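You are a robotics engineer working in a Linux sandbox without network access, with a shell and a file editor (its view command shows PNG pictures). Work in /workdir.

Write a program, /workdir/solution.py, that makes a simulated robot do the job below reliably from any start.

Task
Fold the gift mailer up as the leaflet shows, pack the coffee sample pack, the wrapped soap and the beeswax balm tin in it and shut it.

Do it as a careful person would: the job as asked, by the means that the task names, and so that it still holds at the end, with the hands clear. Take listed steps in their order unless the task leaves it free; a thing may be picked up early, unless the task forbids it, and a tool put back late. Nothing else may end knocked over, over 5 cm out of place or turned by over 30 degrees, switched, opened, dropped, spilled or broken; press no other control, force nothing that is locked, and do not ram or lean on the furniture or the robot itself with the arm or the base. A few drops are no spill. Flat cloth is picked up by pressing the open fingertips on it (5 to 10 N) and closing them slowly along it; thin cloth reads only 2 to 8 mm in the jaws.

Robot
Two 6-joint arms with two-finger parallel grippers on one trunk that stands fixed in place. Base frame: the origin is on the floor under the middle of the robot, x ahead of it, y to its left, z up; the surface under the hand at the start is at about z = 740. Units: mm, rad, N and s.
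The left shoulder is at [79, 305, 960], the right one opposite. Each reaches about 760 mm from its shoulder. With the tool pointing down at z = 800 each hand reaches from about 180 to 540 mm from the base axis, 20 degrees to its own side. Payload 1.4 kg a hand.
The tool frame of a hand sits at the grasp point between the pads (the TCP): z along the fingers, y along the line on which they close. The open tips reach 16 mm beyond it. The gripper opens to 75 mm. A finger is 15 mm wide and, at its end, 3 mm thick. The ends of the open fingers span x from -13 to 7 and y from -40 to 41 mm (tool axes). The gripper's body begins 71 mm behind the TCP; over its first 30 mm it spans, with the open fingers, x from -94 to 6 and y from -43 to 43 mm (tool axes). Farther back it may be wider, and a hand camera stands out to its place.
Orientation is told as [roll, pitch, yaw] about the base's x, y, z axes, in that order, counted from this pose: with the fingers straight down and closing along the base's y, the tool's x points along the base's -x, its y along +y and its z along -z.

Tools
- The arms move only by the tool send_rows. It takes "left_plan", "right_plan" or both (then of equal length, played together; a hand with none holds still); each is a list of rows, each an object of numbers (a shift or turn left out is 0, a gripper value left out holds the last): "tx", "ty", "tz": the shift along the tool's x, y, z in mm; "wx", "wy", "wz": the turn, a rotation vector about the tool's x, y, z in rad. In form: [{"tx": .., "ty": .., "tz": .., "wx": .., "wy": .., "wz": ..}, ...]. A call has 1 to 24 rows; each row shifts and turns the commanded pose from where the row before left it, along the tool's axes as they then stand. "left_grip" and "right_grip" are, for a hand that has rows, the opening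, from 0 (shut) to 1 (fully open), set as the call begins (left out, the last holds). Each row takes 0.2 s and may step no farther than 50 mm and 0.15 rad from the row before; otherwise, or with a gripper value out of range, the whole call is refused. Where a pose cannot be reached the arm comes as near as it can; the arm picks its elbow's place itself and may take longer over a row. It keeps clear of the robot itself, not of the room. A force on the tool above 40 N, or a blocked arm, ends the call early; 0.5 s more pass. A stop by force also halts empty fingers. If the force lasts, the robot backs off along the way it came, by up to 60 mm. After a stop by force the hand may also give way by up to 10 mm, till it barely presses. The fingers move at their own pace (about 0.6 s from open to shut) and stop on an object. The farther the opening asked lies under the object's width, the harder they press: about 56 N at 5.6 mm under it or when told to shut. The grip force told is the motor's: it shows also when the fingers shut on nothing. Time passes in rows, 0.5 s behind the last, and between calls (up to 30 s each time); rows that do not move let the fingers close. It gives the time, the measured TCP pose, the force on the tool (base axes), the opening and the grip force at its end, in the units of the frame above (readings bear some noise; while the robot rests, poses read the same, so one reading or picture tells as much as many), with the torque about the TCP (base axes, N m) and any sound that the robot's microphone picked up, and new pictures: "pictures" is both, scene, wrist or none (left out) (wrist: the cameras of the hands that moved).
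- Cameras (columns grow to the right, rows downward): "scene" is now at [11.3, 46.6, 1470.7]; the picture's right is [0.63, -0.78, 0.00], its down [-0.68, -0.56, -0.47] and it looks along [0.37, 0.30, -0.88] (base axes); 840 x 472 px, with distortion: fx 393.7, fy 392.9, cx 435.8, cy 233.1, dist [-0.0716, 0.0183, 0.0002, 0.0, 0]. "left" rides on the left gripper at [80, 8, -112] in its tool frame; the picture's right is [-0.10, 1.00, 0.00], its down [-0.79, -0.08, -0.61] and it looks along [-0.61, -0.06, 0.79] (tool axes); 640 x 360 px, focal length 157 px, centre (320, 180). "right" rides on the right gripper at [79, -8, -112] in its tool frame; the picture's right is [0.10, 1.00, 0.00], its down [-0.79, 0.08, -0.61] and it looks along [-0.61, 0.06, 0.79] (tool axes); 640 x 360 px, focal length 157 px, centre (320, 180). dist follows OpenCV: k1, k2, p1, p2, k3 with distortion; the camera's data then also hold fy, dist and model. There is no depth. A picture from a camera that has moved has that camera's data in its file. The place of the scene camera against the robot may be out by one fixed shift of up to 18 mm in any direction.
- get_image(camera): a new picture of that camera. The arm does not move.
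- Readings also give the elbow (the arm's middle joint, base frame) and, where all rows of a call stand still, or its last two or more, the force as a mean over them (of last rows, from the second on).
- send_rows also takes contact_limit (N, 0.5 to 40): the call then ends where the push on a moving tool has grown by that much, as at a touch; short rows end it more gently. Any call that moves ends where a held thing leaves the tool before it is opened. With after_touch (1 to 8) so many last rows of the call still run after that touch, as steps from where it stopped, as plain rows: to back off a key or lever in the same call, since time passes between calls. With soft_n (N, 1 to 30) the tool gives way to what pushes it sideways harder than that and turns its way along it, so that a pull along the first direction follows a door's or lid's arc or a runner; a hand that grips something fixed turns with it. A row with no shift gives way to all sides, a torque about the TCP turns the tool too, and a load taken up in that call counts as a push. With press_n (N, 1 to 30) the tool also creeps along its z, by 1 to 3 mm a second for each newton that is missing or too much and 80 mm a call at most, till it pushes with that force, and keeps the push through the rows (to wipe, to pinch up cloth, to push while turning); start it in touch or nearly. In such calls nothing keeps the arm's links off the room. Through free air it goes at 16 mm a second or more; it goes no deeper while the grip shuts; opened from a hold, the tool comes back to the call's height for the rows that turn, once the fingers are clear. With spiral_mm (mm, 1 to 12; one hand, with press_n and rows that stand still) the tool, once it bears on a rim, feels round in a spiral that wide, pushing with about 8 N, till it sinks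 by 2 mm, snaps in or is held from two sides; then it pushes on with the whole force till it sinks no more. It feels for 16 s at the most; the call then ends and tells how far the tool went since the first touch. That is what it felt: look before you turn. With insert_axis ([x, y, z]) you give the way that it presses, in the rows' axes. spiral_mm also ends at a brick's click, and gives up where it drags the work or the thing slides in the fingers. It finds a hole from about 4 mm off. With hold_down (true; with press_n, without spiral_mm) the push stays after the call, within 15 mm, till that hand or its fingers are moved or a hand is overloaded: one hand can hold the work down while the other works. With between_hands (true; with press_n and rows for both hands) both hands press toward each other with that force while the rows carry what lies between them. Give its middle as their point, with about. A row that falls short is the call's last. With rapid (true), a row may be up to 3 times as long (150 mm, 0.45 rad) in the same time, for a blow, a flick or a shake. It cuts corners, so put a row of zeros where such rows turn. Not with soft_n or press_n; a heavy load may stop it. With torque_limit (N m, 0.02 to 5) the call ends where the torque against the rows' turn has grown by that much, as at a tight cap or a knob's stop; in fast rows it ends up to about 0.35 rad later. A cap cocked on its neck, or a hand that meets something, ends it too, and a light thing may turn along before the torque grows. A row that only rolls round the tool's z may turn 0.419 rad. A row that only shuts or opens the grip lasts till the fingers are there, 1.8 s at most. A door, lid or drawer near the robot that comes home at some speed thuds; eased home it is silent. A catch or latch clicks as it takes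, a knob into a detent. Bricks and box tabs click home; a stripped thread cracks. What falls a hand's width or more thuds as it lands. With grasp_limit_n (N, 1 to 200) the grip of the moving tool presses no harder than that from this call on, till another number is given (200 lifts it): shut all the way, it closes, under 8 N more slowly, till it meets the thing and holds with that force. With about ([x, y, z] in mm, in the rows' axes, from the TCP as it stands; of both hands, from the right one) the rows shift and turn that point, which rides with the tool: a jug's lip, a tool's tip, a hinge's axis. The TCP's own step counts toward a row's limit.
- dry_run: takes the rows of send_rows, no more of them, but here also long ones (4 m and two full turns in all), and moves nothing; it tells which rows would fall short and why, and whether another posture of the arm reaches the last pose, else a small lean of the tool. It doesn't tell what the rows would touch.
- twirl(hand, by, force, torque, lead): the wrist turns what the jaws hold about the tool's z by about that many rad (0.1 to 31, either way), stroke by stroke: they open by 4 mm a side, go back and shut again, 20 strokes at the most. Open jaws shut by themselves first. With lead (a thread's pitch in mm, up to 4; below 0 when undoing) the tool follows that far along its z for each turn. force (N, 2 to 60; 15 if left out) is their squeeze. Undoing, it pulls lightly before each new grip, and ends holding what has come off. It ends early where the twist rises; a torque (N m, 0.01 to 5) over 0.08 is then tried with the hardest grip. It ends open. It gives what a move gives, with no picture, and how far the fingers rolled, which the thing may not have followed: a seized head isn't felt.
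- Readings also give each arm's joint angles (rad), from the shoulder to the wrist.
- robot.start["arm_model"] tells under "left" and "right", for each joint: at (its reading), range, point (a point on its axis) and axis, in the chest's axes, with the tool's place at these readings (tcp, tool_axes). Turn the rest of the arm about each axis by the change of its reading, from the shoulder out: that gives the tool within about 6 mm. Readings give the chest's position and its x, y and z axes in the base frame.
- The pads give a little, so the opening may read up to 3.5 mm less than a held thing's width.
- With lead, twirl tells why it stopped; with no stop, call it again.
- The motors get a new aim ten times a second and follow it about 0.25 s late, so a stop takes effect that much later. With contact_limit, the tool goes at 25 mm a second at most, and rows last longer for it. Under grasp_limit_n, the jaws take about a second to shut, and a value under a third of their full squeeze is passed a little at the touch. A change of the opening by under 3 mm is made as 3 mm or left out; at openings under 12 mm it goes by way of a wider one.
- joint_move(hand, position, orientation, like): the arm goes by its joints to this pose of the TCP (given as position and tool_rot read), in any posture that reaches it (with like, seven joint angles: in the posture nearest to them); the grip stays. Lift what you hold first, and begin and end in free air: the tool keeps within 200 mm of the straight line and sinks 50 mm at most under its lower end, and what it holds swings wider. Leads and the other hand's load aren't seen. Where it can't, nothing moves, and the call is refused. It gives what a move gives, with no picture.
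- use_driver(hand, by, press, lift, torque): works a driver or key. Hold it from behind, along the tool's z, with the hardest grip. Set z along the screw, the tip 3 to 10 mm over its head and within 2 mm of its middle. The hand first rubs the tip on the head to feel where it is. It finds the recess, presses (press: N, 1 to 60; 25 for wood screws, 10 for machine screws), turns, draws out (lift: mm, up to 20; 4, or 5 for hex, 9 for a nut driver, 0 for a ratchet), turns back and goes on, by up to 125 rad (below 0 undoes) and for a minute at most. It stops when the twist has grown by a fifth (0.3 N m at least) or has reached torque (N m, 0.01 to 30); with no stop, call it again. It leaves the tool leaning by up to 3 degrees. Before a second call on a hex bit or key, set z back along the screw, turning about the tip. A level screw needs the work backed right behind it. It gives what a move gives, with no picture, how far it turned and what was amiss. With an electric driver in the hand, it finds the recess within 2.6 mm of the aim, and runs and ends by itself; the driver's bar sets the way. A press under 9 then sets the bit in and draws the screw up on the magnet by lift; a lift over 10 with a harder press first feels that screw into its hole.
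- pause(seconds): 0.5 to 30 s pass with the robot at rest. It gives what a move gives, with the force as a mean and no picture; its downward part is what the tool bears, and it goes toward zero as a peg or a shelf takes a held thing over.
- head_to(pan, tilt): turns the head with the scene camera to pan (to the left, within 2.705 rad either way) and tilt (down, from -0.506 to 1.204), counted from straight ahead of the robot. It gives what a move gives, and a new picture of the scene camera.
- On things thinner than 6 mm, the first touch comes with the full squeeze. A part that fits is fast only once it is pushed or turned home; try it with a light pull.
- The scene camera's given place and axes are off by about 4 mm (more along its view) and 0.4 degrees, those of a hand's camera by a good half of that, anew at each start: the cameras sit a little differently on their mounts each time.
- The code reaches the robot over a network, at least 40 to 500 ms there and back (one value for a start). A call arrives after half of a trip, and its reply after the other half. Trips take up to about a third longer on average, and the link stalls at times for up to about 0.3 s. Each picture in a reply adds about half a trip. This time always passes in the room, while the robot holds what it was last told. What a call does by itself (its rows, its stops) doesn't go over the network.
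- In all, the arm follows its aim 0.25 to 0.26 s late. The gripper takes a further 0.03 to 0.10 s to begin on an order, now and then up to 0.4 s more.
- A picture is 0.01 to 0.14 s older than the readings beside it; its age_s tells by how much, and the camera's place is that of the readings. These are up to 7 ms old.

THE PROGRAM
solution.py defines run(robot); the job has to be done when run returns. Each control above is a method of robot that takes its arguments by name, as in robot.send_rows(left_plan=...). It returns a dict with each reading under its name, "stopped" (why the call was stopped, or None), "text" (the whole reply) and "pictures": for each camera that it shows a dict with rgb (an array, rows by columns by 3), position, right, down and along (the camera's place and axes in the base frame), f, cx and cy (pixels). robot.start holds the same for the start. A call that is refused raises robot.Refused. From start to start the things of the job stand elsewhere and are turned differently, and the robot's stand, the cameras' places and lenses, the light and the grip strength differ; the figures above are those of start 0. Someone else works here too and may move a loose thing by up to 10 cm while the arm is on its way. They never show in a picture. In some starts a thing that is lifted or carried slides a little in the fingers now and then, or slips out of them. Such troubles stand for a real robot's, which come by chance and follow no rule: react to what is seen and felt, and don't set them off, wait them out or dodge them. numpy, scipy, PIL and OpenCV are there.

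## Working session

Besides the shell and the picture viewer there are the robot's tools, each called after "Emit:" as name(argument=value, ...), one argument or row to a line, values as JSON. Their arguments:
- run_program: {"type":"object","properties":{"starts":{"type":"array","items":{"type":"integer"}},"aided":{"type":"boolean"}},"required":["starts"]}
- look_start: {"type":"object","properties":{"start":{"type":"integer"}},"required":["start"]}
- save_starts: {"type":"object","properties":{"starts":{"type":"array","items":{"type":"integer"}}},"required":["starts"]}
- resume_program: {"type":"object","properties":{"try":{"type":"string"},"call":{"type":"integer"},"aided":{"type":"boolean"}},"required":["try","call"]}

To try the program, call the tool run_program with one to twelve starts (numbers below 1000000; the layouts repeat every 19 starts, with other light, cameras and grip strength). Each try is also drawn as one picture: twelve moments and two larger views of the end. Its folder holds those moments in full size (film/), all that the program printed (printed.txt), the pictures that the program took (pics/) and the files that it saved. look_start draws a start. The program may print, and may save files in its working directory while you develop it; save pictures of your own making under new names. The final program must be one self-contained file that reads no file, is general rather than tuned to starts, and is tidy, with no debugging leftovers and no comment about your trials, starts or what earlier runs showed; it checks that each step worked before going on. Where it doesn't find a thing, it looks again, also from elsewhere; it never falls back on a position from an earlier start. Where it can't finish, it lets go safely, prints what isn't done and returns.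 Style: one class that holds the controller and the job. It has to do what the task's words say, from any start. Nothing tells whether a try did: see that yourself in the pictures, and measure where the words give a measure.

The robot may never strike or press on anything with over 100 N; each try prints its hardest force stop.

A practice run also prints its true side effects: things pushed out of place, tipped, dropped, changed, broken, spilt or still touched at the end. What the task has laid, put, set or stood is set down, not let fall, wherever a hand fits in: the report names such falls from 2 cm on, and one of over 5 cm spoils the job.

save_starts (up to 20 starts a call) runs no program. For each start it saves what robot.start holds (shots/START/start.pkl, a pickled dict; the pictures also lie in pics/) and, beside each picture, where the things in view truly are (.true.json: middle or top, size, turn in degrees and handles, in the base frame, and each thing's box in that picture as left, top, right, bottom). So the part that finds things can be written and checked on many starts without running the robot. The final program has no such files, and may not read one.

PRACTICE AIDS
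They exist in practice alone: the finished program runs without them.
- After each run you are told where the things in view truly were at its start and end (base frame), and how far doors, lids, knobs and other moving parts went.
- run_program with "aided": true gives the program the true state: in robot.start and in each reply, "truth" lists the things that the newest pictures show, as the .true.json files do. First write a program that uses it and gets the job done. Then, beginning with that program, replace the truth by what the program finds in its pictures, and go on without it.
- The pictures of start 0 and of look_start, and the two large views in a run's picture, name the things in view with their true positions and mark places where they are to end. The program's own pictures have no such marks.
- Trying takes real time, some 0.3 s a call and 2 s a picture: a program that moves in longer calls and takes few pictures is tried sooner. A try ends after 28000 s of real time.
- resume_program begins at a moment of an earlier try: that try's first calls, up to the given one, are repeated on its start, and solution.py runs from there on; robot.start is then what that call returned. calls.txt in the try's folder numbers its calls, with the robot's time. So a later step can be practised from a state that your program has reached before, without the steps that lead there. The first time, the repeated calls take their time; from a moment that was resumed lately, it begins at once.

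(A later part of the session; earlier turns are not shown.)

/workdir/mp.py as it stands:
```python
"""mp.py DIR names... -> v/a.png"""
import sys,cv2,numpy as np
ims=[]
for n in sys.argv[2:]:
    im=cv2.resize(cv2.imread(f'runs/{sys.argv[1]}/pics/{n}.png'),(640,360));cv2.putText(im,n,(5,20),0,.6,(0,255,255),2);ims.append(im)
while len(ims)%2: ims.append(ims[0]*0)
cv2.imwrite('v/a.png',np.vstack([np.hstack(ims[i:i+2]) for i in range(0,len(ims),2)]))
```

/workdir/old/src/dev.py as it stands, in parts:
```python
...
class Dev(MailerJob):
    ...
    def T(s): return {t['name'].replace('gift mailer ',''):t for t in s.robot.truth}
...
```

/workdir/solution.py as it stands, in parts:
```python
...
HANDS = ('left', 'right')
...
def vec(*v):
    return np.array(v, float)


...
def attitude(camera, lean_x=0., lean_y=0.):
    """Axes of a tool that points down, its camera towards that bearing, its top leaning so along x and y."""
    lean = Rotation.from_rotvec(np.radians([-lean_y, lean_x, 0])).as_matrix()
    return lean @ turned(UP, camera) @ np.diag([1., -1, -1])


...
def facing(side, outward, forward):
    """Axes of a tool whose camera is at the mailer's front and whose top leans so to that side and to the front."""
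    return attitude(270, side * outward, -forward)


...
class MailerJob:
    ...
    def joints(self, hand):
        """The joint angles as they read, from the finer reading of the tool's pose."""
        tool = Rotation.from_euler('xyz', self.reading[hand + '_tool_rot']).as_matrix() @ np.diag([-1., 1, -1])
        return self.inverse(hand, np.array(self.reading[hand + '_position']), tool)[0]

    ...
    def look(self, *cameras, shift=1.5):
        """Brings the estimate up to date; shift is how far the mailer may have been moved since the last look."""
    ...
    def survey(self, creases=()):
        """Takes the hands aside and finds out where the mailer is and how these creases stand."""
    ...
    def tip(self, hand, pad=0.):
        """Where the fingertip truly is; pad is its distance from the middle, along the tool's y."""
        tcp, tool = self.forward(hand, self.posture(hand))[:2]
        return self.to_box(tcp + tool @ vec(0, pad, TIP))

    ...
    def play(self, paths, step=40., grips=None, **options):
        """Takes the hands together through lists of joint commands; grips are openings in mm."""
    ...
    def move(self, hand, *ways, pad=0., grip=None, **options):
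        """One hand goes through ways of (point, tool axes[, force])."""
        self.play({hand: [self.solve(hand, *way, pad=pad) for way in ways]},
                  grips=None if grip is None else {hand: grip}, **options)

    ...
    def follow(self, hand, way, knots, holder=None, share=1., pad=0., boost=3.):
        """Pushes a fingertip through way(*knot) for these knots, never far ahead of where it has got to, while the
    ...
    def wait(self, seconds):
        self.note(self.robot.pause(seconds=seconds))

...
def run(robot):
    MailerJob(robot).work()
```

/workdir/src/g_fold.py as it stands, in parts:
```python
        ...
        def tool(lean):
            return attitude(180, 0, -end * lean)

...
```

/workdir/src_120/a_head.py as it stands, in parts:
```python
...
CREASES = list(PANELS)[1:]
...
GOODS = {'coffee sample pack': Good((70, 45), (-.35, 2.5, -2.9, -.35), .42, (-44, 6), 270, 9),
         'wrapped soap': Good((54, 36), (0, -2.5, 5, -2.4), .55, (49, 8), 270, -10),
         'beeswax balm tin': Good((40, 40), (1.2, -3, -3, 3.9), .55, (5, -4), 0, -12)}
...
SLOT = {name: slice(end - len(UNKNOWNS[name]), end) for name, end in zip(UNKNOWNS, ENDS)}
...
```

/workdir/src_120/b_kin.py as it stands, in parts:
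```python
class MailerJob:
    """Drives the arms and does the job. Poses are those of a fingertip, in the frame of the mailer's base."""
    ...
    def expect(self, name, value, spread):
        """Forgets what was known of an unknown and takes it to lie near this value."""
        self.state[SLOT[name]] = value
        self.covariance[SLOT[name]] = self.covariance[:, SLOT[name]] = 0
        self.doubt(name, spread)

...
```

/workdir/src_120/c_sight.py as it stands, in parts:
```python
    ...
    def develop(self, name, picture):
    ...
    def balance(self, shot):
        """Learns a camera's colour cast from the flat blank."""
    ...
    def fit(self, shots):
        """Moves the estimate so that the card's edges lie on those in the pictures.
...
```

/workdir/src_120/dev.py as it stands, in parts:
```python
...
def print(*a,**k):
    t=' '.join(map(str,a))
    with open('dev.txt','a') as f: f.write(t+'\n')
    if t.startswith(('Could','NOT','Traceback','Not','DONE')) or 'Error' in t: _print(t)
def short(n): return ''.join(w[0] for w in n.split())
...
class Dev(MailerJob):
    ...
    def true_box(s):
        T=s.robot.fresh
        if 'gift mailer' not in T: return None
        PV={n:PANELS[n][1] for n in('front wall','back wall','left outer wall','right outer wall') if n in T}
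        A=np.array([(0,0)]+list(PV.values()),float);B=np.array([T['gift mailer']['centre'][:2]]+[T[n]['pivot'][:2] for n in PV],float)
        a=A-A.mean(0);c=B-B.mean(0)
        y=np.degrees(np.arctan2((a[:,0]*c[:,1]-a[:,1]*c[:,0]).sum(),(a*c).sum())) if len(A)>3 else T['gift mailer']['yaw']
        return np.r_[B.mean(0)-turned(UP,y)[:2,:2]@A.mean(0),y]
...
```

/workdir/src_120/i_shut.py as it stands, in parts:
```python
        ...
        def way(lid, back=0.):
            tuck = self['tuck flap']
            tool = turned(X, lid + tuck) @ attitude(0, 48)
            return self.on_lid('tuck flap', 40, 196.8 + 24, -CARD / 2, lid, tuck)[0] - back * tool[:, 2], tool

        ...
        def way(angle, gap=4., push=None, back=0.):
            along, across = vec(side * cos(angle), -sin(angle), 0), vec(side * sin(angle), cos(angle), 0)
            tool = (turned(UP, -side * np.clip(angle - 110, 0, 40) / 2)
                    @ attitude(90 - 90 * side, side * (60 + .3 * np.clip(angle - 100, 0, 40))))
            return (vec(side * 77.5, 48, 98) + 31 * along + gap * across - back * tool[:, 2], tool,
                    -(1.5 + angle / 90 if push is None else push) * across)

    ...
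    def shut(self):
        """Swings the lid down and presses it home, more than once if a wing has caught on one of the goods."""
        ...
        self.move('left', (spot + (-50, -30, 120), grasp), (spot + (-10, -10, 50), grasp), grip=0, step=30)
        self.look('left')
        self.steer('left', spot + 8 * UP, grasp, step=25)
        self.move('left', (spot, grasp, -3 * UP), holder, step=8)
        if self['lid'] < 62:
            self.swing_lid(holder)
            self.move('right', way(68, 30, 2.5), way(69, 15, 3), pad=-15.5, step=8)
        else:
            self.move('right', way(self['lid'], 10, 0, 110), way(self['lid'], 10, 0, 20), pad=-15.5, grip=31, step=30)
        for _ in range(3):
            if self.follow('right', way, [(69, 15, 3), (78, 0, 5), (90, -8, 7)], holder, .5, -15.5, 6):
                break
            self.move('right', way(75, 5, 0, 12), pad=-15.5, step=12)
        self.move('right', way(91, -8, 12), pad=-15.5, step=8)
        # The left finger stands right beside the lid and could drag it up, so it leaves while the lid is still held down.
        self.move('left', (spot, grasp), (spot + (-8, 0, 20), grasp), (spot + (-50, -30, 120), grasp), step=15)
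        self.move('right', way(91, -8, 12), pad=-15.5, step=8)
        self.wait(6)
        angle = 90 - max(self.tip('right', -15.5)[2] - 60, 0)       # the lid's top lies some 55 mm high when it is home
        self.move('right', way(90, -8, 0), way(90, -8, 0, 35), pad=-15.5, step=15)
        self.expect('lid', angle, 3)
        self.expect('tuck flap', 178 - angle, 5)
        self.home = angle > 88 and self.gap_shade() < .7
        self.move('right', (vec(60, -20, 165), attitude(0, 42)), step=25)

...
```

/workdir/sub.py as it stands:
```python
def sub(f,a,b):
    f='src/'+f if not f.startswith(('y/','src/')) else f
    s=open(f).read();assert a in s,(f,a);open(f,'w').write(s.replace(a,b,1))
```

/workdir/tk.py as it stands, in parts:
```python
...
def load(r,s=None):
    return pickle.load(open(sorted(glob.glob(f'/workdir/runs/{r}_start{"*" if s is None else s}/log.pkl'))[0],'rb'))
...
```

```bash
cd /workdir; cmp solution.py solution_132.py; cat src/b_kin.py; cat src/c_sight.py
```

```text
class MailerJob:
    """Drives the arms and does the job. Poses are those of a fingertip, in the frame of the mailer's base."""

    def __init__(self, robot):
        self.robot = robot
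        self.troubles = Setback, robot.Refused
        self.reading = robot.start
        self.chain = {hand: self.read_chain(robot.start['arm_model'][hand]) for hand in HANDS}
        for hand in HANDS:
            self.chain[hand]['neutral'] = self.forward(hand, NEUTRAL)
        self.mount = {hand: self.read_mount(hand) for hand in HANDS}
        self.aim = {hand: self.joints(hand) for hand in HANDS}  # commanded joint angles
        self.state = np.zeros(ENDS[-1])
        self.covariance = np.diag(np.concatenate(list(UNKNOWNS.values())) ** 2)
        self.random = np.random.default_rng(0)
        self.trace_blank()
        self.cast = {}                                          # what each camera adds to the tones
        self.goods = {}                                         # middle of each one's top, and bearing of its length
        self.board = self.overview = None
        self.free = {}                                          # maps of the distance to the other things
        self.roomy = False
        self.displaced = 0j                                     # how far the board has been slid
        self.rolling, self.locked = set(), set()                # the side wall last worked on; those that have clicked
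        self.taken = {}                                         # for each hand, the way back for what it has picked up
        self.packed = set()
        self.home = False                                       # whether the lid was felt and seen to be all the way down
        self.tries = collections.Counter()

    # ---- What is known

    def __getitem__(self, name):
        values = self.state[SLOT[name]]
        return values[0] if len(values) == 1 else values.copy()

    def expect(self, name, value, spread):
        """Forgets what was known of an unknown and takes it to lie near this value."""
        self.state[SLOT[name]] = value
        self.covariance[SLOT[name]] = self.covariance[:, SLOT[name]] = 0
        self.doubt(name, spread)

    def doubt(self, name, spread):
        index = np.arange(len(self.state))[SLOT[name]]
        self.covariance[index, index] += np.square(spread)

    def frames(self):
        return panel_frames({name: self[name] for name in CREASES})

    def on_panel(self, panel, x, y, gap, angles):
        """A point so far off the outside of a panel when the creases are at these angles, and the way into it."""
        turn, shift = panel_frames(angles)[panel]
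        return turn @ vec(x, y, -gap) + shift, turn[:, 2]

    def heading(self):
        return turned(UP, self['box'][2])

    def to_world(self, point):
        return vec(*self['box'][:2], TABLE + self['table']) + np.asarray(point, float) @ self.heading().T

    def to_box(self, point):
        return (np.asarray(point, float) - self.to_world((0, 0, 0))) @ self.heading()

    # ---- Kinematics

    def read_chain(self, model):
        chest = vec(0, 0, self.reading['chest position'][2])
        axes = np.array(model['axis'], float)[JOINTS]
        u, _, v = np.linalg.svd(np.array(model['tool_axes']).T)
        return dict(at=np.array(model['at'])[JOINTS], limits=np.array(model['range'])[JOINTS],
                    points=np.array(model['point'])[JOINTS] + chest, tcp=np.array(model['tcp']) + chest,
                    axes=unit(axes), tool=u @ v)

    def read_mount(self, hand):
        """Place and axes of a hand's camera in its tool frame."""
        tcp, tool = self.forward(hand, self.joints(hand))[:2]
        picture = self.reading['pictures'][hand]
        return (picture['position'] - tcp) @ tool, np.array([picture[k] for k in ('right', 'down', 'along')]) @ tool

    def forward(self, hand, q):
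        """TCP, tool axes, and a point on and the direction of every joint axis."""
        chain = self.chain[hand]
        turn, shift, points, axes = np.eye(3), np.zeros(3), [], []
        for point, axis, change in zip(chain['points'], chain['axes'], q - chain['at']):
            points.append(turn @ point + shift)
            axes.append(turn @ axis)
            step = rotation(axis, change)
            turn, shift = turn @ step, shift + turn @ (point - step @ point)
        return turn @ chain['tcp'] + shift, turn @ chain['tool'], np.array(points), np.array(axes)

    def inverse(self, hand, tcp, tool):
        """Joint angles for a pose, elbow up, and how many degrees are left to the nearest limit (below 0: too far)."""
        origin, _, points, axes = self.chain[hand]['neutral']
        middle = vec(points[5, 0], points[0, 1], points[4, 2])          # where the last two axes meet
        wrist = tcp - tool @ ((origin - middle) * (-1, 1, -1)) - points[0]
        bearing = np.arctan2(wrist[1], wrist[0])
        back = rotation(UP, -bearing)
        wrist, tool = back @ wrist + points[0], back @ tool
        pitch, swing = np.arctan2(-tool[0, 2], -tool[2, 2]), np.arcsin(np.clip(tool[1, 2], -1, 1))
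        spin = rotation(X, -swing) @ rotation(Y, -pitch) @ tool
        upper, fore, span, last = (complex(v[2], v[0]) for v in (
            points[2] - points[1], points[3] - points[2], wrist - points[1], middle - points[3]))
        span -= last * np.exp(1j * pitch)
        cosine = (abs(span) ** 2 - abs(upper) ** 2 - abs(fore) ** 2) / (2 * abs(upper) * abs(fore))
        elbow = np.arccos(np.clip(cosine, -1, 1)) - np.angle(fore / upper)
        shoulder = np.angle(span / (upper + fore * np.exp(1j * elbow)))
        q = NEUTRAL + vec(bearing * axes[0, 2], shoulder, elbow, pitch - shoulder - elbow, swing * axes[4, 0],
                          np.arctan2(-spin[0, 1], spin[1, 1]) * axes[5, 2])
        limits = self.chain[hand]['limits']
        return q, min(np.degrees(np.minimum(q - limits[:, 0], limits[:, 1] - q).min()), 200 * (.98 - cosine))

    def joints(self, hand):
        """The joint angles as they read, from the finer reading of the tool's pose."""
        tool = Rotation.from_euler('xyz', self.reading[hand + '_tool_rot']).as_matrix() @ np.diag([-1., 1, -1])
        return self.inverse(hand, np.array(self.reading[hand + '_position']), tool)[0]

    def posture(self, hand):
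        """The joint angles as they truly are."""
        return self.joints(hand) + np.radians(self[hand])

    def spheres(self, hand, q):
        origin, _, points, axes = self.chain[hand]['neutral']
        turn, shift, centres = np.eye(3), np.zeros(3), np.zeros((len(SPHERES), 3))
        for link, (point, axis, change) in enumerate(zip(points, axes, q - NEUTRAL)):
            step = rotation(axis, change)
            turn, shift = turn @ step, shift + turn @ (point - step @ point)
            mine = SPHERES[:, 0] == link
            centres[mine] = (origin + SPHERES[mine, 1:4]) @ turn.T + shift
        return centres

    def arm_gap(self, left, right):
        distance = np.linalg.norm(self.spheres('left', left)[:, None] - self.spheres('right', right), axis=2)
        return (distance - SPHERES[:, 4] - SPHERES[:, 4][:, None]).min()

    def platform_gap(self, hand, q):
        centres = self.spheres(hand, q)
        return (np.linalg.norm(np.maximum(centres[:, [0, 2]] - PLATFORM, 0), axis=1) - SPHERES[:, 4]).min()

    # ---- Seeing the mailer

    def trace_blank(self):
        """Maps the panels of the flat blank and sets points along their outlines."""
        self.panel_map = np.full((1024, 1024), -1, np.int8)
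        for index, (*_, outline) in enumerate(PANELS.values()):
            cv2.fillPoly(self.panel_map, [np.int32(np.round(np.array(outline) * 2 + 512))], index)
        names, rim = list(PANELS), []
        for index, (name, (parent, _, _, outline)) in enumerate(PANELS.items()):
            corners = np.array(outline, float)
            for a, b in zip(corners, np.roll(corners, -1, 0)):
                normal = unit((b - a)[::-1] * (1, -1))
                normal *= -np.sign(cv2.pointPolygonTest(np.float32(corners), tuple((a + b) / 2 + normal), True))
                count = int(np.linalg.norm(b - a) / 5 + .3)
                for point in a + np.outer(np.arange(count) + .5, b - a) / max(count, 1):
                    beyond = self.panel_at(point + 1.2 * normal)
                    joined = beyond >= 0 and (names[beyond] == parent or PANELS[names[beyond]][0] == name)
                    rim.append((*point, *normal, index, beyond if joined else -1))
        self.rim = np.array(rim)
        self.carried = np.eye(len(names), dtype=bool)           # [panel, crease]: does the crease move the panel?
        for index, name in enumerate(names[1:], 1):
            self.carried[index] |= self.carried[names.index(PANELS[name][0])]

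    def panel_at(self, points):
        cells = np.clip(np.round(points * 2 + 512), 0, 1023).astype(int)
        return self.panel_map[cells[..., 1], cells[..., 0]]

    def shoot(self, name):
        """Takes a picture and prepares it for fitting."""
        return self.develop(name, self.robot.get_image(camera=name)['pictures'][name])

    def develop(self, name, picture):
        shot = dict(name=name, rgb=picture['rgb'], place=np.array(picture['position'], float),
                    axes=np.array([picture[k] for k in ('right', 'down', 'along')], float),
                    focal=vec(picture['f'], picture.get('fy', picture['f'])), centre=vec(picture['cx'], picture['cy']),
                    dist=picture.get('dist', (0, 0)))
        if name in HANDS:
            place, axes = self.mount[name]
            tool = shot['axes'].T @ axes
            shot['q'] = self.inverse(name, shot['place'] - tool @ place, tool)[0]
        logs = np.log(cv2.GaussianBlur(picture['rgb'].astype(np.float32), (0, 0), .7) + 10)
        shot['tones'] = logs @ np.float32([[.4, 1.3, 0], [.5, 0, 2], [.1, -1.3, -2]]) - self.cast.get(name, 0)
        shot['slopes'] = [cv2.Sobel(shot['tones'], -1, *order, scale=1 / 8) for order in ((1, 0), (0, 1))]
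        shot['hidden'] = self.arm_mask(self.corrected(shot))
        return shot

    def balance(self, shot):
        """Learns a camera's colour cast from the flat blank."""
        camera = self.corrected(shot)
        pixels = project(camera, self.to_world([[(x, y, CARD) for x in range(-60, 61, 10) for y in range(-80, 200, 10)]]))[0]
        shown = cv2.remap(1 - camera['hidden'], np.float32(pixels), None, cv2.INTER_NEAREST) > 0
        if shot['name'] not in self.cast and shown.sum() > 60 and self['back wall'] < 30:
            self.cast[shot['name']] = np.float32(np.median(sampled(shot['tones'], pixels)[shown], 0) - KRAFT)
            shot['tones'] -= self.cast[shot['name']]

    def corrected(self, shot):
        """The picture with its camera where that is thought to be."""
        name, place, axes = shot['name'], shot['place'], shot['axes']
        if name in HANDS:
            tcp, tool = self.forward(name, shot['q'] + np.radians(self[name]))[:2]
            place, axes = tcp + tool @ self.mount[name][0], self.mount[name][1] @ tool.T
        shift, turn = self[name + ' camera'].reshape(2, 3)
        return dict(shot, place=place + shift @ axes, axes=Rotation.from_rotvec(np.radians(turn)).as_matrix().T @ axes)

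    def arm_mask(self, camera):
        """Where the robot itself shows in a picture."""
        mask = np.zeros(camera['rgb'].shape[:2], np.uint8)
        parts = [np.array([(x, y, PLATFORM[1]) for x in (0, PLATFORM[0] + 8) for y in (-380, 380)])]
        for hand in HANDS:
            q = self.posture(hand)
            tcp, tool = self.forward(hand, q)[:2]
            finger = FINGER + Y * self.reading[hand + '_opening'] / 2
            own = [finger[:8], finger[4:], finger[:8] * (1, -1, 1), finger[4:] * (1, -1, 1), BODY]
            parts += [tcp + part @ tool.T for part in own + [BRACKET] * (hand != camera['name'])]
            if hand != camera['name']:
                large = SPHERES[:, 4] > 20
                for pixel, depth, radius in zip(*project(camera, self.spheres(hand, q)[large]), SPHERES[large, 4]):
                    if depth > 60:
                        cv2.circle(mask, np.int32(pixel), int(1.3 * radius * camera['focal'][0] / depth), 1, -1)
        for part in parts[camera['name'] in HANDS:]:
            pixels, depth = project(camera, part)
            if (depth > 15).sum() > 2:
                cv2.fillConvexPoly(mask, cv2.convexHull(np.int32(pixels[depth > 15])), 1)
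        return cv2.dilate(mask, np.ones((7, 7), np.uint8))

    def first_hit(self, eye, points, frames, spared):
        """How far behind each point the ray from the eye first meets a panel other than the spared one."""
        rays = points - eye
        nearest = np.full(len(points), np.inf)
        for index, (turn, shift) in enumerate(frames.values()):
            origin, ray = (eye - shift) @ turn, rays @ turn
            for face in (0, CARD):
                reach = (face - origin[2]) / (ray[:, 2] + 1e-9)
                hit = (self.panel_at(origin[:2] + reach[:, None] * ray[:, :2]) == index) & (reach > 0)
                nearest = np.where(hit & (spared != index), np.minimum(nearest, reach), nearest)
        return (nearest - 1) * np.linalg.norm(rays, axis=1)

    def edges(self, camera):
        """The points of the card's edges that this camera should see."""
        frames = self.frames()
        eye = self.to_box(camera['place'])
        panel, joined = self.rim[:, 4:].T.astype(int)
        turns, shifts = (np.array(part) for part in zip(*frames.values()))
        middle = np.einsum('nij,nj->ni', turns[panel, :, :2], self.rim[:, :2]) + shifts[panel]
        outward = np.einsum('nij,nj->ni', turns[panel, :, :2], self.rim[:, 2:4])
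        face = turns[panel, :, 2]
        middle += face * CARD / 2
        view = unit(eye - middle)
        side = np.sign((face * view).sum(1, keepdims=True))
        other = turns[joined, :, 2]
        bend = (face * other).sum(1)
        corner = (joined >= 0) & ((other * view).sum(1) * side[:, 0] > .1) & (bend > -.5)   # both faces show
        near = middle + side * np.where(corner[:, None], (face + other) / np.maximum(1 + bend, .5)[:, None], face) * CARD / 2
        far = middle - side * face * CARD / 2
        cut = (joined < 0) & ((outward * view).sum(1) > .1)                                  # the cut edge shows
        kept = ~corner | ((bend < .85) & (panel < joined))
        points, face_points = np.r_[near[kept], far[cut]], np.r_[near[kept], near[cut]]
        outward, face, view, panel = (np.r_[a[kept], a[cut]] for a in (outward, face, view, panel))
        inner = np.r_[(corner | cut)[kept], np.zeros(cut.sum(), bool)]
        along = np.cross(face, outward)
        across = unit(np.cross(along, view))
        across *= np.sign((across * outward).sum(1, keepdims=True))
        behind = self.first_hit(eye, points + 3 * across, frames, panel)
        seen = (self.first_hit(eye, points, frames, panel) > -2) & (inner | (behind > 4))
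        world, ahead, beside, on_face = (self.to_world(p) for p in (points, points + along, points + across, face_points - 4 * outward))
        pixels, depth = project(camera, world)
        tangent = project(camera, ahead)[0] - pixels
        normal = unit(tangent[:, ::-1] * (1, -1))
        normal *= np.sign(((project(camera, beside)[0] - pixels) * normal).sum(1, keepdims=True))
        height, width = camera['hidden'].shape
        cells = np.clip(np.round(pixels), 0, (width - 1, height - 1)).astype(int)
        seen &= (depth > 30) & (pixels > 4).all(1) & (pixels < (width - 5, height - 5)).all(1)
        seen &= camera['hidden'][cells[:, 1], cells[:, 0]] == 0
        weight = np.clip(np.linalg.norm(tangent, axis=1) * 5 / 4, 0, 1) * np.where(inner | np.isfinite(behind), .6, 1)
        crowd = np.exp(-((pixels[:, None] - pixels[seen]) ** 2).sum(2) / 8) @ weight[seen]
        weight /= np.maximum(crowd / 1.4, 1)                    # edges that fall together count once
        inset = ((project(camera, on_face)[0] - pixels) * normal).sum(1)
        return dict(points=world[seen], along=(ahead - world)[seen], pixels=pixels[seen], normal=normal[seen], panel=panel[seen],
                    weight=weight[seen], inset=inset[seen], outer=(~inner & np.isinf(behind))[seen])

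    def edge_slopes(self, camera, edges):
        """How many pixels each point moves across its edge for a unit change of each unknown."""
        points, name = edges['points'], camera['name']
        pull = np.stack([((project(camera, points + step / 2)[0] - project(camera, points - step / 2)[0])
                          * edges['normal']).sum(1) for step in np.eye(3)], 1)
        twist = np.cross(points, pull)

        def about(axes, pivots):
            return np.radians(twist @ axes.T - pull @ np.cross(axes, pivots).T)

        slopes = np.zeros((len(points), len(self.state)))
        slopes[:, SLOT['box']] = np.c_[pull[:, :2], about(UP[None], self.to_world((0, 0, 0)))]
        slopes[:, SLOT['table']] = pull[:, 2:]
        slopes[:, SLOT[name + ' camera']] = -np.c_[pull @ camera['axes'].T, about(camera['axes'], camera['place'])]
        if name in HANDS:
            _, _, pivots, axes = self.forward(name, camera['q'] + np.radians(self[name]))
            slopes[:, SLOT[name]] = -about(axes, pivots)
        frames = self.frames()
        axes = np.array([frames[crease][0] @ vec(*PANELS[crease][2], 0) for crease in CREASES]) @ self.heading().T
        pivots = self.to_world([frames[c][0] @ vec(*PANELS[c][1], CARD / 2) + frames[c][1] for c in CREASES])
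        slopes[:, -len(CREASES):] = about(axes, pivots) * self.carried[edges['panel'], 1:]
        return slopes

    def cardness(self, tones):
        """Near 1 for the colours of kraft card, near 0 for others."""
        bright, warm, yellow = np.moveaxis(tones, -1, 0)
        palest = np.clip(.03 - .5 * bright, -.1, .12)           # strong light washes the colour out
        hue = (yellow + .13) / np.maximum(warm + .15, .1)
        return (np.clip((warm - palest) / .15, 0, 1) * np.clip((2.2 - warm) / .4, 0, 1)
                * np.clip((hue - .52) / .12, 0, 1) * np.clip((1.4 - hue) / .15, 0, 1))

    def evidence(self, camera, edges, offsets):
        """For each point and offset across its edge, how much the picture looks like the card's edge there (0 to 1)."""
        normal = edges['normal'][:, None]
        line = edges['pixels'][:, None] + offsets[:, None] * normal
        du, dv = (sampled(slope, line) for slope in camera['slopes'])
        across = np.linalg.norm(du * normal[..., :1] + dv * normal[..., 1:], axis=2)
        along = np.linalg.norm(du * normal[..., 1:] - dv * normal[..., :1], axis=2)
        strength = np.maximum(across - .7 * along - .008, 0)
        inside = sampled(camera['tones'], line + np.minimum(edges['inset'], -1.5)[:, None, None] * normal)
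        crest = across / (cv2.dilate(across, np.ones((1, 9), np.uint8)) + 1e-6)
        contrast = np.linalg.norm(inside - sampled(camera['tones'], line + 2.5 * normal), axis=2)
        apart = np.where(edges['outer'][:, None], np.clip(contrast / .2, .2, 1), 1)     # a crease is no outline
        return strength / (strength + .03) * crest ** 2 * self.cardness(inside) * apart

    def fit(self, shots):
        """Moves the estimate so that the card's edges lie on those in the pictures.
        Tells how much they speak for it, and the share of the edges that match."""
        prior = self.state.copy()
        spreads, basis = np.linalg.eigh(self.covariance)
        root = basis * np.sqrt(np.maximum(spreads, 0))
        change = np.zeros(len(prior))                           # in units of the spread
        for reach, blur in ((45, 3), (16, 1.5), (4, .7), (2.5, .5), (2, .5)):
            offsets = np.arange(-reach, reach + .1, .5)
            slopes, evidence, weight = [], [], []
            for camera in map(self.corrected, shots):
                edges = self.edges(camera)
                if len(edges['weight']) > 5:
                    slopes.append(self.edge_slopes(camera, edges) @ root)
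                    evidence.append(self.evidence(camera, edges, offsets))
                    weight.append(edges['weight'])
            if not slopes:
                return 0, 0
            slopes, evidence, weight = (np.concatenate(part) for part in (slopes, evidence, weight))
            if reach > 5:
                change = change + self.likeliest(slopes, evidence, weight, change, blur)
            else:
                change, information = self.nearest(slopes, evidence, weight, change, offsets, blur)
            self.state = prior + root @ change
        self.covariance = root @ np.linalg.inv(information) @ root.T
        matches = evidence.max(1)
        return weight @ (np.minimum(matches, .6) - .3) - change @ change / 8, np.average(matches > .3, weights=weight)

    def likeliest(self, slopes, evidence, weight, change, blur):
        """Searches widely, by drawing guesses and narrowing in on the best of them."""
        kernel = np.exp(-(np.arange(-12, 13) / 2 / blur) ** 2 / 2)
        padded = np.pad(evidence, ((0, 0), (13, 13)))
        table = np.max([k * padded[:, i:i + evidence.shape[1] + 2] for i, k in enumerate(kernel)], 0)
        _, sizes, basis = np.linalg.svd(slopes / np.sqrt(len(slopes)), full_matrices=False)
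        basis = basis[sizes > .3 * blur]
        if not len(basis):
            return 0
        moves, start = np.float32(2 * basis @ slopes.T), basis @ change
        rows = np.arange(len(table)) * table.shape[1]
        guesses = 1.3 * self.random.normal(size=(3000, len(basis))) - start
        guesses[0] = 0
        for _ in range(7):
            cells = np.clip(np.float32(guesses) @ moves + table.shape[1] / 2, 0, table.shape[1] - 1).astype(int)
            score = .5 * table.ravel()[cells + rows] @ weight - ((guesses + start) ** 2).sum(1) / 2
            best = guesses[np.argsort(-score)[:40]]
            picks = best[self.random.integers(40, size=(3, 700))]
            guesses = np.r_[best, picks[0] + .5 * (picks[1] - picks[2])]
        return best[0] @ basis

    def nearest(self, slopes, evidence, weight, change, offsets, blur):
        """Least squares on the edge that lies nearest to each point."""
        peak = (evidence * np.exp(-(offsets / offsets[-1]) ** 2)).argmax(1)
        window = evidence ** 2 * (np.abs(offsets - offsets[peak, None]) < 1.1)
        target = window @ offsets / (window.sum(1) + 1e-9)
        weight = weight * evidence[np.arange(len(peak)), peak] * .25
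        step = np.zeros(len(change))
        for _ in range(4):
            trust = weight / (1 + ((target - slopes @ step) / (2 * blur)) ** 2)
            information = slopes.T @ (slopes * trust[:, None]) + np.eye(len(change))
            step = np.linalg.solve(information, slopes.T @ (trust * target) - change)
        return change + step, information
```

```bash
cd /workdir; cp -r src src_132; cat > y/mkck.py <<'E'
import glob,pickle,os,numpy as np
exec(''.join(open(f).read() for f in sorted(glob.glob('src/[a-y]_*.py'))))
class R: Refused=KeyError; start=pickle.load(open('shots/5825/start.pkl','rb'))
j=MailerJob(R)
j.reading=dict(R.start)
# colour casts from the flat blank in the first pictures
j.expect('box',(392,343,-86),(3,3,1))
print([k for k in R.start])
import json
def pic(n):
    d=json.load(open(f'runs/132_start5825/pics/{n}.json'));return d
print(pic('738_scene'));print(sorted(os.listdir('runs/132_start5825/pics'))[:30])
shots=[j.develop(n,R.start['pictures'][n]) for n in('scene','left','right')]
print(j.fit(shots))
for s in shots: j.balance(s)
print(j.cast,j['box'])
j.expect('box',(408,100,-85),(5,5,2))
A={'right lid wing':93.7,'tuck flap':71,'right wall top':80.3,'right inner wall':98.8,'front wall':90.6,'back wall':90.2,'left lid wing':88.7,'left wall top':81.9,'left inner wall':97,'lid':.3}
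for c in CREASES: j.expect(c,A.get(c,89.5),1)
j.locked={'left','right'};j.packed=set(GOODS);j.roomy=True;j.done=17
st={k:v for k,v in j.__dict__.items() if k not in('robot','reading','panel_map','troubles')}
os.makedirs('runs/made_5825',exist_ok=True);pickle.dump((695,st),open('runs/made_5825/ck_695.pkl','wb'))
E
python y/mkck.py; grep -n "def bring" -A25 src/f_place.py
```

```text
['stopped', 'text', 't', 'left_position', 'left_tool_rot', 'left_force', 'left_wrist_torque', 'left_opening', 'left_grip_force', 'left_joint angles', 'left_elbow', 'right_position', 'right_tool_rot', 'right_force', 'right_wrist_torque', 'right_opening', 'right_grip_force', 'right_joint angles', 'right_elbow', 'chest position', 'chest axes', 'head pan, tilt', 'pictures', 'arm_model']
{'position': [27.7, 18.8, 1472.7], 'right': [0.2473, -0.9689, 0.0], 'down': [-0.8403, -0.2145, -0.4979], 'along': [0.4824, 0.1231, -0.8672], 'f': 348.9, 'cx': 435.8, 'cy': 233.1, 'fy': 348.3, 'dist': [-0.0716, 0.0183, 0.0002, 0.0, 0], 'model': 'radial', 'age_s': 0.048}
['000_left.json', '000_left.png', '000_right.json', '000_right.png', '000_scene.json', '000_scene.png', '002_scene.json', '002_scene.png', '003_scene.json', '003_scene.png', '006_scene.json', '006_scene.png', '009_left.json', '009_left.png', '010_right.json', '010_right.png', '019_scene.json', '019_scene.png', '021_left.json', '021_left.png', '022_right.json', '022_right.png', '030_scene.json', '030_scene.png', '032_scene.json', '032_scene.png', '037_left.json', '037_left.png', '041_left.json', '041_left.png']
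(np.float64(91.73550955889591), np.float64(0.9703213625295957))
{'scene': array([ 5.2722383 ,  0.00529847, -0.03262078], dtype=float32), 'left': array([ 5.3477015 , -0.11089744, -0.13013996], dtype=float32), 'right': array([ 5.263351  , -0.15770152, -0.16730247], dtype=float32)} [391.18774288 342.66307149 -86.29009262]
46:    def bring(self, stage):
47-        """Moves the mailer to its station for a stage, unless it is well enough placed."""
48-        _, least, most, worksites, _ = STATIONS[stage]
49-        goal = self.station(stage)
50-        for strokes in range(12):
51-            self.state[SLOT['box']][2] -= 360 * np.round((self['box'][2] - goal[2]) / 360)
52-            outside = np.abs(self['box'] - np.clip(self['box'], least, most)) * (1, 1, 3)
53-            room, best_room = self.clearance(np.array([self['box'], goal]), np.r_[self.footprint(), worksites])
54-            if outside.max() < 3 + strokes and room > min(best_room, 14) - 6 - strokes:
55-                return
56-            self.attempt('move the mailer', self.carry if self['front wall'] > 60 else self.drag, self.route(goal))
57-            self.survey()
58-        raise Setback('the mailer does not get to where it is worked on')
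59-
60-    def along(self, poses, make):
61-        """What make() gives with the mailer at each of these poses."""
62-        here, results = self['box'], []
63-        try:
64-            for pose in poses:
65-                self.state[SLOT['box']] = pose
66-                results.append(make())
67-        finally:
68-            self.state[SLOT['box']] = here
69-        return results
70-
71-    def polar(self, hand, point):
```

```bash
cd /workdir; cat > y/ed1.py <<'E'
from sub import sub
sub('i_shut.py','''            self.move('right', way(self['lid'], 10, 0, 110), way(self['lid'], 10, 0, 20), pad=-15.5, grip=31, step=30)
        for _ in range(3):
            if self.follow('right', way, [(69, 15, 3), (78, 0, 5), (90, -8, 7)], holder, .5, -15.5, 6):
                break
            self.move('right', way(75, 5, 0, 12), pad=-15.5, step=12)
        self.move('right', way(91, -8, 12), pad=-15.5, step=8)
        # The left finger stands right beside the lid and could drag it up, so it leaves while the lid is still held down.
        self.move('left', (spot, grasp), (spot + (-8, 0, 20), grasp), (spot + (-50, -30, 120), grasp), step=15)
        self.move('right', way(91, -8, 12), pad=-15.5, step=8)
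''','''            self.move('right', way(self['lid'], 10, 0, 110), way(self['lid'], 10, 0, 20), pad=-15.5, grip=31, step=30)
        # The left finger stands right beside the wing and could bend it in onto the goods, so it leaves before that is down.
        self.move('left', (spot, grasp), (spot + (-8, 0, 20), grasp), (spot + (-50, -30, 120), grasp), step=15)
        for _ in range(3):
            if self.follow('right', way, [(69, 15, 3), (78, 0, 5), (90, -8, 7)], pad=-15.5, boost=6):
                break
            self.move('right', way(75, 5, 0, 12), pad=-15.5, step=12)
        self.move('right', way(91, -8, 12), pad=-15.5, step=8)
''')
E
cat sub.py; PYTHONPATH=. python y/ed1.py; cat > y/shutx.py <<'E'
def _play(s,paths,*a,**k):
    MailerJob.play(s,paths,*a,**k)
    s.pk=getattr(s,'pk',0)+1
    if s.peek and (s.pk%3==0 or len(paths)==1):
        d=s.robot.get_image(camera='scene');T=s.robot.fresh;b=s.true_box()
        print('  peek',s.robot.n,f"l {s.tip('left').round()} r {s.tip('right',-15.5).round()}",b.round(1) if b is not None else '',f"tilt {T['gift mailer']['tilt']}" if 'gift mailer' in T and T['gift mailer']['tilt'] else '',*[f"{short(n)}={T[n]['now']:.0f}" for n in ('lid','tuck flap','left lid wing','right lid wing','left wall top','front wall') if n in T])
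Dev.play=_play
def main(j):
    j.aim={h:j.joints(h) for h in HANDS}
    j.survey(['lid'])
    for h,s in ('left',-1),('right',1):
        for p,t in ((s*150,-30,190),facing(s,30,22)),((s*150,0,170),attitude(90-90*s,s*42)):
            j.move(h,(vec(*p),t),grip=0);j.wait(1);j.look(h)
    j.survey(['lid'])
    j.peek=True
    try: j.shut()
    except Setback as e: print('Could not',e)
    j.peek=False
    j.survey(['lid','tuck flap']);print('DONE',j.home,j['lid'])
    raise SystemExit(1)
E
cat > y/sx.sh <<'E'
# sx.sh OFF
cd /workdir; cat y/base.py y/shutx.py > y/run.py; python mk.py y/run.py 99 made_5825 695; sed -i "s/holder = vec(-8[0-9.]*, -5, 56)/holder = vec($1, -5, 56)/" solution.py; grep -n "holder = vec" solution.py; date
E
sh y/sx.sh -81
```

```text
def sub(f,a,b):
    f='src/'+f if not f.startswith(('y/','src/')) else f
    s=open(f).read();assert a in s,(f,a);open(f,'w').write(s.replace(a,b,1))
made_5825 call 695
1304:        holder = vec(-15, 10, CARD), attitude(180, -5, 35)
1346:        holder = vec(-30 * side, -3, CARD), facing(-side, 12, 27)
1744:        spot, grasp, _ = holder = vec(-81, -5, 56), facing(-1, 30, 22), vec(2, 0, -14)
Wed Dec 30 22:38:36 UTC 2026
```

Emit:
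resume_program(
  try="132_start5825",
  call=695,
  aided=true,
)

```text
start 5825: the program crashed; ended at 1484 s after 109 calls; force stops 0; side effects: none; picture: runs/136_start5825/film.png
truly, at the start (base frame, mm): gift mailer middle [392.0, 343.0, 741.0], turned -86.0 degrees; coffee sample pack middle [495.0, -70.0, 756.0], turned 128.0 degrees; gift mailer inside top [396.0, 343.0, 743.0], turned -86.0 degrees; wrapped soap middle [563.0, -17.0, 756.0], turned 128.0 degrees; beeswax balm tin middle [621.0, 28.0, 756.0], turned 128.0 degrees; gift mailer right front ear middle [325.0, 232.0, 741.0], turned to -0.0 degrees (shut 90.0, open 0.0); gift mailer front wall middle [317.0, 338.0, 741.0], turned to 0.0 degrees (shut 90.0, open 0.0); gift mailer right outer wall middle [399.0, 228.0, 741.0], turned to -0.0 degrees (shut 90.0, open 0.0); gift mailer right wall top middle [401.0, 198.0, 741.0], turned to -0.0 degrees (shut 90.0, open 0.0); gift mailer right inner wall middle [403.0, 169.0, 741.0], turned to 0.0 degrees (shut 90.0, open 0.0); gift mailer left front ear middle [311.0, 444.0, 741.0], turned to -0.0 degrees (shut 90.0, open 0.0); gift mailer right back ear middle [472.0, 242.0, 741.0], turned to 0.0 degrees (shut 90.0, open 0.0); gift mailer back wall middle [467.0, 347.0, 741.0], turned to -0.0 degrees (shut 90.0, open 0.0); gift mailer left outer wall middle [385.0, 457.0, 741.0], turned to -0.0 degrees (shut 90.0, open 0.0); gift mailer left wall top middle [383.0, 487.0, 741.0], turned to -0.0 degrees (shut 90.0, open 0.0); gift mailer left back ear middle [459.0, 453.0, 741.0], turned to 0.0 degrees (shut 90.0, open 0.0)
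truly, at the end (base frame, mm): gift mailer right wall top middle [414.0, 16.0, 795.0], turned to 80.3 degrees (shut 90.0, open 0.0); gift mailer right outer wall middle [415.0, 12.0, 768.0], turned to 89.5 degrees (shut 90.0, open 0.0); gift mailer right lid wing middle [414.0, 25.0, 773.0], turned to 93.7 degrees (shut 90.0, open 0.0); gift mailer right inner wall middle [414.0, 19.0, 770.0], turned to 98.8 degrees (shut 90.0, open 0.0); gift mailer lid middle [407.0, 100.0, 792.0], turned to 91.4 degrees (shut 90.0, open 0.0); gift mailer front wall middle [357.0, 96.0, 768.0], turned to 89.2 degrees (shut 90.0, open 0.0); goods board middle [554.0, -24.0, 744.0], turned 128.0 degrees; gift mailer left wall top middle [398.0, 185.0, 794.0], turned to 94.0 degrees (shut 90.0, open 0.0); gift mailer left outer wall middle [398.0, 189.0, 768.0], turned to 89.5 degrees (shut 90.0, open 0.0); gift mailer left inner wall middle [399.0, 181.0, 768.0], turned to 85.2 degrees (shut 90.0, open 0.0); yellow t-shirt middle [637.0, -285.0, 773.0], its own corners (two of the hem, then the upper outer ends) [[640.0, -351.0, 741.0], [642.0, -295.0, 741.0], [735.0, -257.0, 741.0], [559.0, -343.0, 746.0]], the middle of its top edge [643.0, -203.0, 742.0], 20% lying open
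truly, parts that move: gift mailer right front ear turns from 90 (shut) to 0 (open) degrees: -0 at the start, -0 to -0 on the way, -0 at the end; gift mailer front wall turns from 90 (shut) to 0 (open) degrees: 0 at the start, 0 to 90.6 on the way, 89.2 at the end; gift mailer right outer wall turns from 90 (shut) to 0 (open) degrees: -0 at the start, -0 to 89.6 on the way, 89.5 at the end; gift mailer right wall top turns from 90 (shut) to 0 (open) degrees: -0 at the start, -0 to 80.3 on the way, 80.3 at the end; gift mailer right inner wall turns from 90 (shut) to 0 (open) degrees: 0 at the start, 0 to 98.8 on the way, 98.8 at the end; gift mailer left front ear turns from 90 (shut) to 0 (open) degrees: -0 at the start, -0 to -0 on the way, -0 at the end; gift mailer right back ear turns from 90 (shut) to 0 (open) degrees: 0 at the start, 0 to 0 on the way, 0 at the end; gift mailer back wall turns from 90 (shut) to 0 (open) degrees: -0 at the start, -0 to 91.5 on the way, 91.3 at the end
gap 0.17 91.4
DONE True 88.74390272401753
```

```bash
cd /workdir; cp solution_132.py solution.py; cut -c1-170 runs/135_start5825/dev.txt
```

```text
cut: runs/135_start5825/dev.txt: No such file or directory
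```

```bash
cd /workdir; cut -c1-170 runs/136_start5825/dev.txt
```

```text
 survey 699 1.00 box [408. 100. -85.] err [-3.2 -0.6 -0.5] fw=91 bw=90 tf=71 llw=89 lwt=82 rlw=94 row=90 rwt=80 riw=99 
 look 702 l 0.99 box [408. 100. -84.] err [-4.9 -0.7 -0.7] 
 look 705 l 0.99 box [408. 100. -85.] err [-4.9 -0.6 -0.5] 
 look 708 r 0.99 box [408. 100. -85.] err [-5.  -0.8 -0.4] 
 look 711 r 0.98 box [408. 100. -85.] err [-5.2 -0.4 -0.3] 
 survey 715 0.99 box [408. 100. -85.] err [-5.1 -0.4 -0.5] fw=91 bw=90 tf=71 llw=89 lwt=82 rlw=94 row=90 rwt=80 riw=99 
  peek 717 l [-94. -11. 111.] r [194. -53. 239.] [407.6  99.8 -84.5]  l=0 tf=71 llw=89 rlw=94 lwt=82 fw=91
 look 718 l 0.98 box [408. 100. -85.] err [-6.8 -0.5 -0.5] 
  peek 720 l [-84.  -1.  70.] r [193. -52. 239.] [407.6  99.8 -84.5]  l=0 tf=71 llw=89 rlw=94 lwt=82 fw=91
  peek 722 l [-82.  -4.  65.] r [193. -52. 239.] [407.6  99.8 -84.5]  l=0 tf=71 llw=89 rlw=94 lwt=82 fw=91
  peek 724 l [-83.  -8.  54.] r [193. -51. 239.] [407.3  99.8 -84.7]  l=0 tf=71 llw=89 rlw=94 lwt=93 fw=91
  peek 726 l [-83.  -8.  55.] r [ 62.  54. 227.] [407.3  99.8 -84.7]  l=0 tf=71 llw=89 rlw=94 lwt=94 fw=91
 look 727 r 0.98 box [407. 100. -85.] err [-5.9  1.5 -0.4] lwt=94(82) liw=86(97)
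  peek 729 l [-81.  -9.  55.] r [  3.  57. 180.] [407.3  99.8 -84.7]  l=0 tf=71 llw=89 rlw=94 lwt=94 fw=91
  peek 731 l [-81.  -9.  55.] r [  1.  57. 179.] [407.3  99.8 -84.7]  l=0 tf=71 llw=89 rlw=94 lwt=94 fw=91
  peek 733 l [-81.  -9.  55.] r [ -1.  54. 177.] [407.3  99.8 -84.7]  l=0 tf=71 llw=89 rlw=94 lwt=94 fw=91
  peek 735 l [-82.  -9.  55.] r [  2.  53. 164.] [407.3  99.8 -84.7]  l=0 tf=84 llw=89 rlw=94 lwt=94 fw=91
  peek 739 l [-81. -10.  55.] r [  3.  55. 139.] [407.3  99.8 -84.7]  l=-0 tf=126 llw=89 rlw=94 lwt=94 fw=91
  peek 744 l [-82. -10.  54.] r [  6.  37. 130.] [407.3  99.8 -84.7]  l=8 tf=136 llw=89 rlw=94 lwt=94 fw=91
  peek 748 l [-81.  -9.  55.] r [  3.  29. 129.] [407.3  99.8 -84.7]  l=12 tf=135 llw=89 rlw=94 lwt=94 fw=91
  peek 752 l [-81.  -9.  55.] r [  3.  21. 126.] [407.3  99.8 -84.7]  l=17 tf=134 llw=89 rlw=94 lwt=94 fw=91
  peek 756 l [-82.  -8.  55.] r [  3.  18. 125.] [407.3  99.8 -84.7]  l=20 tf=133 llw=89 rlw=94 lwt=94 fw=90
  peek 760 l [-81.  -9.  55.] r [  3.  14. 122.] [407.3  99.8 -84.7]  l=25 tf=133 llw=89 rlw=94 lwt=94 fw=90
  peek 764 l [-81.  -9.  55.] r [  3.   9. 119.] [407.3  99.8 -84.7]  l=29 tf=133 llw=89 rlw=94 lwt=94 fw=90
  peek 768 l [-81.  -9.  55.] r [  3.   5. 115.] [407.3  99.8 -84.7]  l=34 tf=132 llw=89 rlw=94 lwt=94 fw=90
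  peek 772 l [-81.  -9.  55.] r [  3.  -5. 104.] [407.3  99.8 -84.7]  l=47 tf=131 llw=89 rlw=94 lwt=94 fw=90
  peek 776 l [-81. -10.  55.] r [  3. -14.  91.] [407.3  99.8 -84.7]  l=62 tf=129 llw=89 rlw=94 lwt=94 fw=90
  peek 779 l [-81. -11.  55.] r [  4. -16.  81.] [407.3  99.8 -84.7]  l=72 tf=117 llw=89 rlw=94 lwt=94 fw=90
  peek 781 l [-132.  -35.  174.] r [  3. -18.  81.] [407.3  99.7 -84.9]  l=72 tf=117 llw=89 rlw=94 lwt=94 fw=90
  peek 783 l [-132.  -35.  174.] r [  3. -18.  79.] [407.3  99.7 -84.9]  l=73 tf=110 llw=89 rlw=94 lwt=94 fw=90
  peek 785 l [-132.  -35.  174.] r [  2. -18.  78.] [408.6 101.7 -85. ]  l=74 tf=104 llw=89 rlw=94 lwt=94 fw=90
  peek 787 l [-133.  -34.  174.] r [  2. -18.  73.] [408.6 101.7 -85. ]  l=78 tf=100 llw=89 rlw=94 lwt=94 fw=90
  peek 789 l [-133.  -34.  174.] r [  3. -22.  60.] [406.1 100.2 -84.4]  l=91 tf=91 llw=89 rlw=94 lwt=94 fw=89
  peek 791 l [-133.  -34.  174.] r [  5. -22.  57.] [406.1 100.2 -84.4]  l=91 tf=91 llw=89 rlw=94 lwt=94 fw=89
  peek 794 l [-133.  -34.  175.] r [  4. -20.  84.] [406.4 100.4 -84.5]  l=91 tf=88 llw=89 rlw=94 lwt=94 fw=89
  peek 796 l [-133.  -34.  175.] r [ 38. -48.  96.] [406.4 100.4 -84.5]  l=91 tf=88 llw=89 rlw=94 lwt=94 fw=89
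 look 798 r 0.97 box [406. 100. -84.] err [-7.5 -0.2 -0.8] fw=89(92) l=91(87) lwt=94(82) liw=85(97)
  peek 800 l [-133.  -32.  175.] r [ 63.  -4. 159.] [406.4 100.4 -84.5]  l=91 tf=88 llw=89 rlw=94 lwt=94 fw=89
 survey 804 0.99  fw=89 l=91 low=90 lwt=94(82) liw=85(97) rlw=94 row=90 rwt=80 riw=99 
DONE True 88.74390272401753
```

```bash
cd /workdir; cat > y/where.py <<'E'
import glob,pickle,os,numpy as np
np.set_printoptions(precision=1,suppress=True)
exec(''.join(open(f).read() for f in sorted(glob.glob('src/[a-y]_*.py'))))
class R: Refused=KeyError; start=pickle.load(open('shots/5825/start.pkl','rb'))
j=MailerJob(R)
L=pickle.load(open('runs/136_start5825/log.pkl','rb'))
for e in L:
    if e['n'] in(727,798):
        j.state=e['state'].copy();j.reading=e['reading'];print(e['n'],j['box'],e['box'],j.tip('left'),e['reading']['left_position'],e['reading']['left_tool_rot'])
        if e['n']==727: S=j.state.copy();err=j['box']-e['box']
j.state=S;j.state[SLOT['box']]=np.array([411,104,-88])+err
j.reading={'left_position':[378.2,189.9,806.7],'left_tool_rot':[-0.522,-0.375,0.182]}
print('failed run',j.tip('left'),j.tool('left')[:,2]*100)
E
python y/where.py; python mp.py 133_start5825 811_left 812_right; python - <<'E'
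import cv2,numpy as np
a=cv2.imread('/workdir/runs/133_start5825/pics/811_left.png')[60:240,200:440]
b=cv2.imread('/workdir/runs/133_start5825/pics/810_scene.png')[170:305,350:530]
cv2.imwrite('/workdir/v/a.png',np.hstack([cv2.resize(x,(720,540),interpolation=cv2.INTER_CUBIC) for x in(a,b)]))
E
```

```text
727 [400.8  99.3 -85. ] [407.3  99.8 -84.7] [-82.8  -8.3  54.7] [383.9, 187.7, 810.5] [-0.527, -0.387, 0.178]
798 [401.4 101.2 -85.1] [406.4 100.4 -84.5] [-132.7  -34.   175. ] [353.8, 238.2, 929.6] [-0.529, -0.405, 0.182]
failed run [-80.5 -22.7  50.9] [ 45.1  36.6 -81.4]
```

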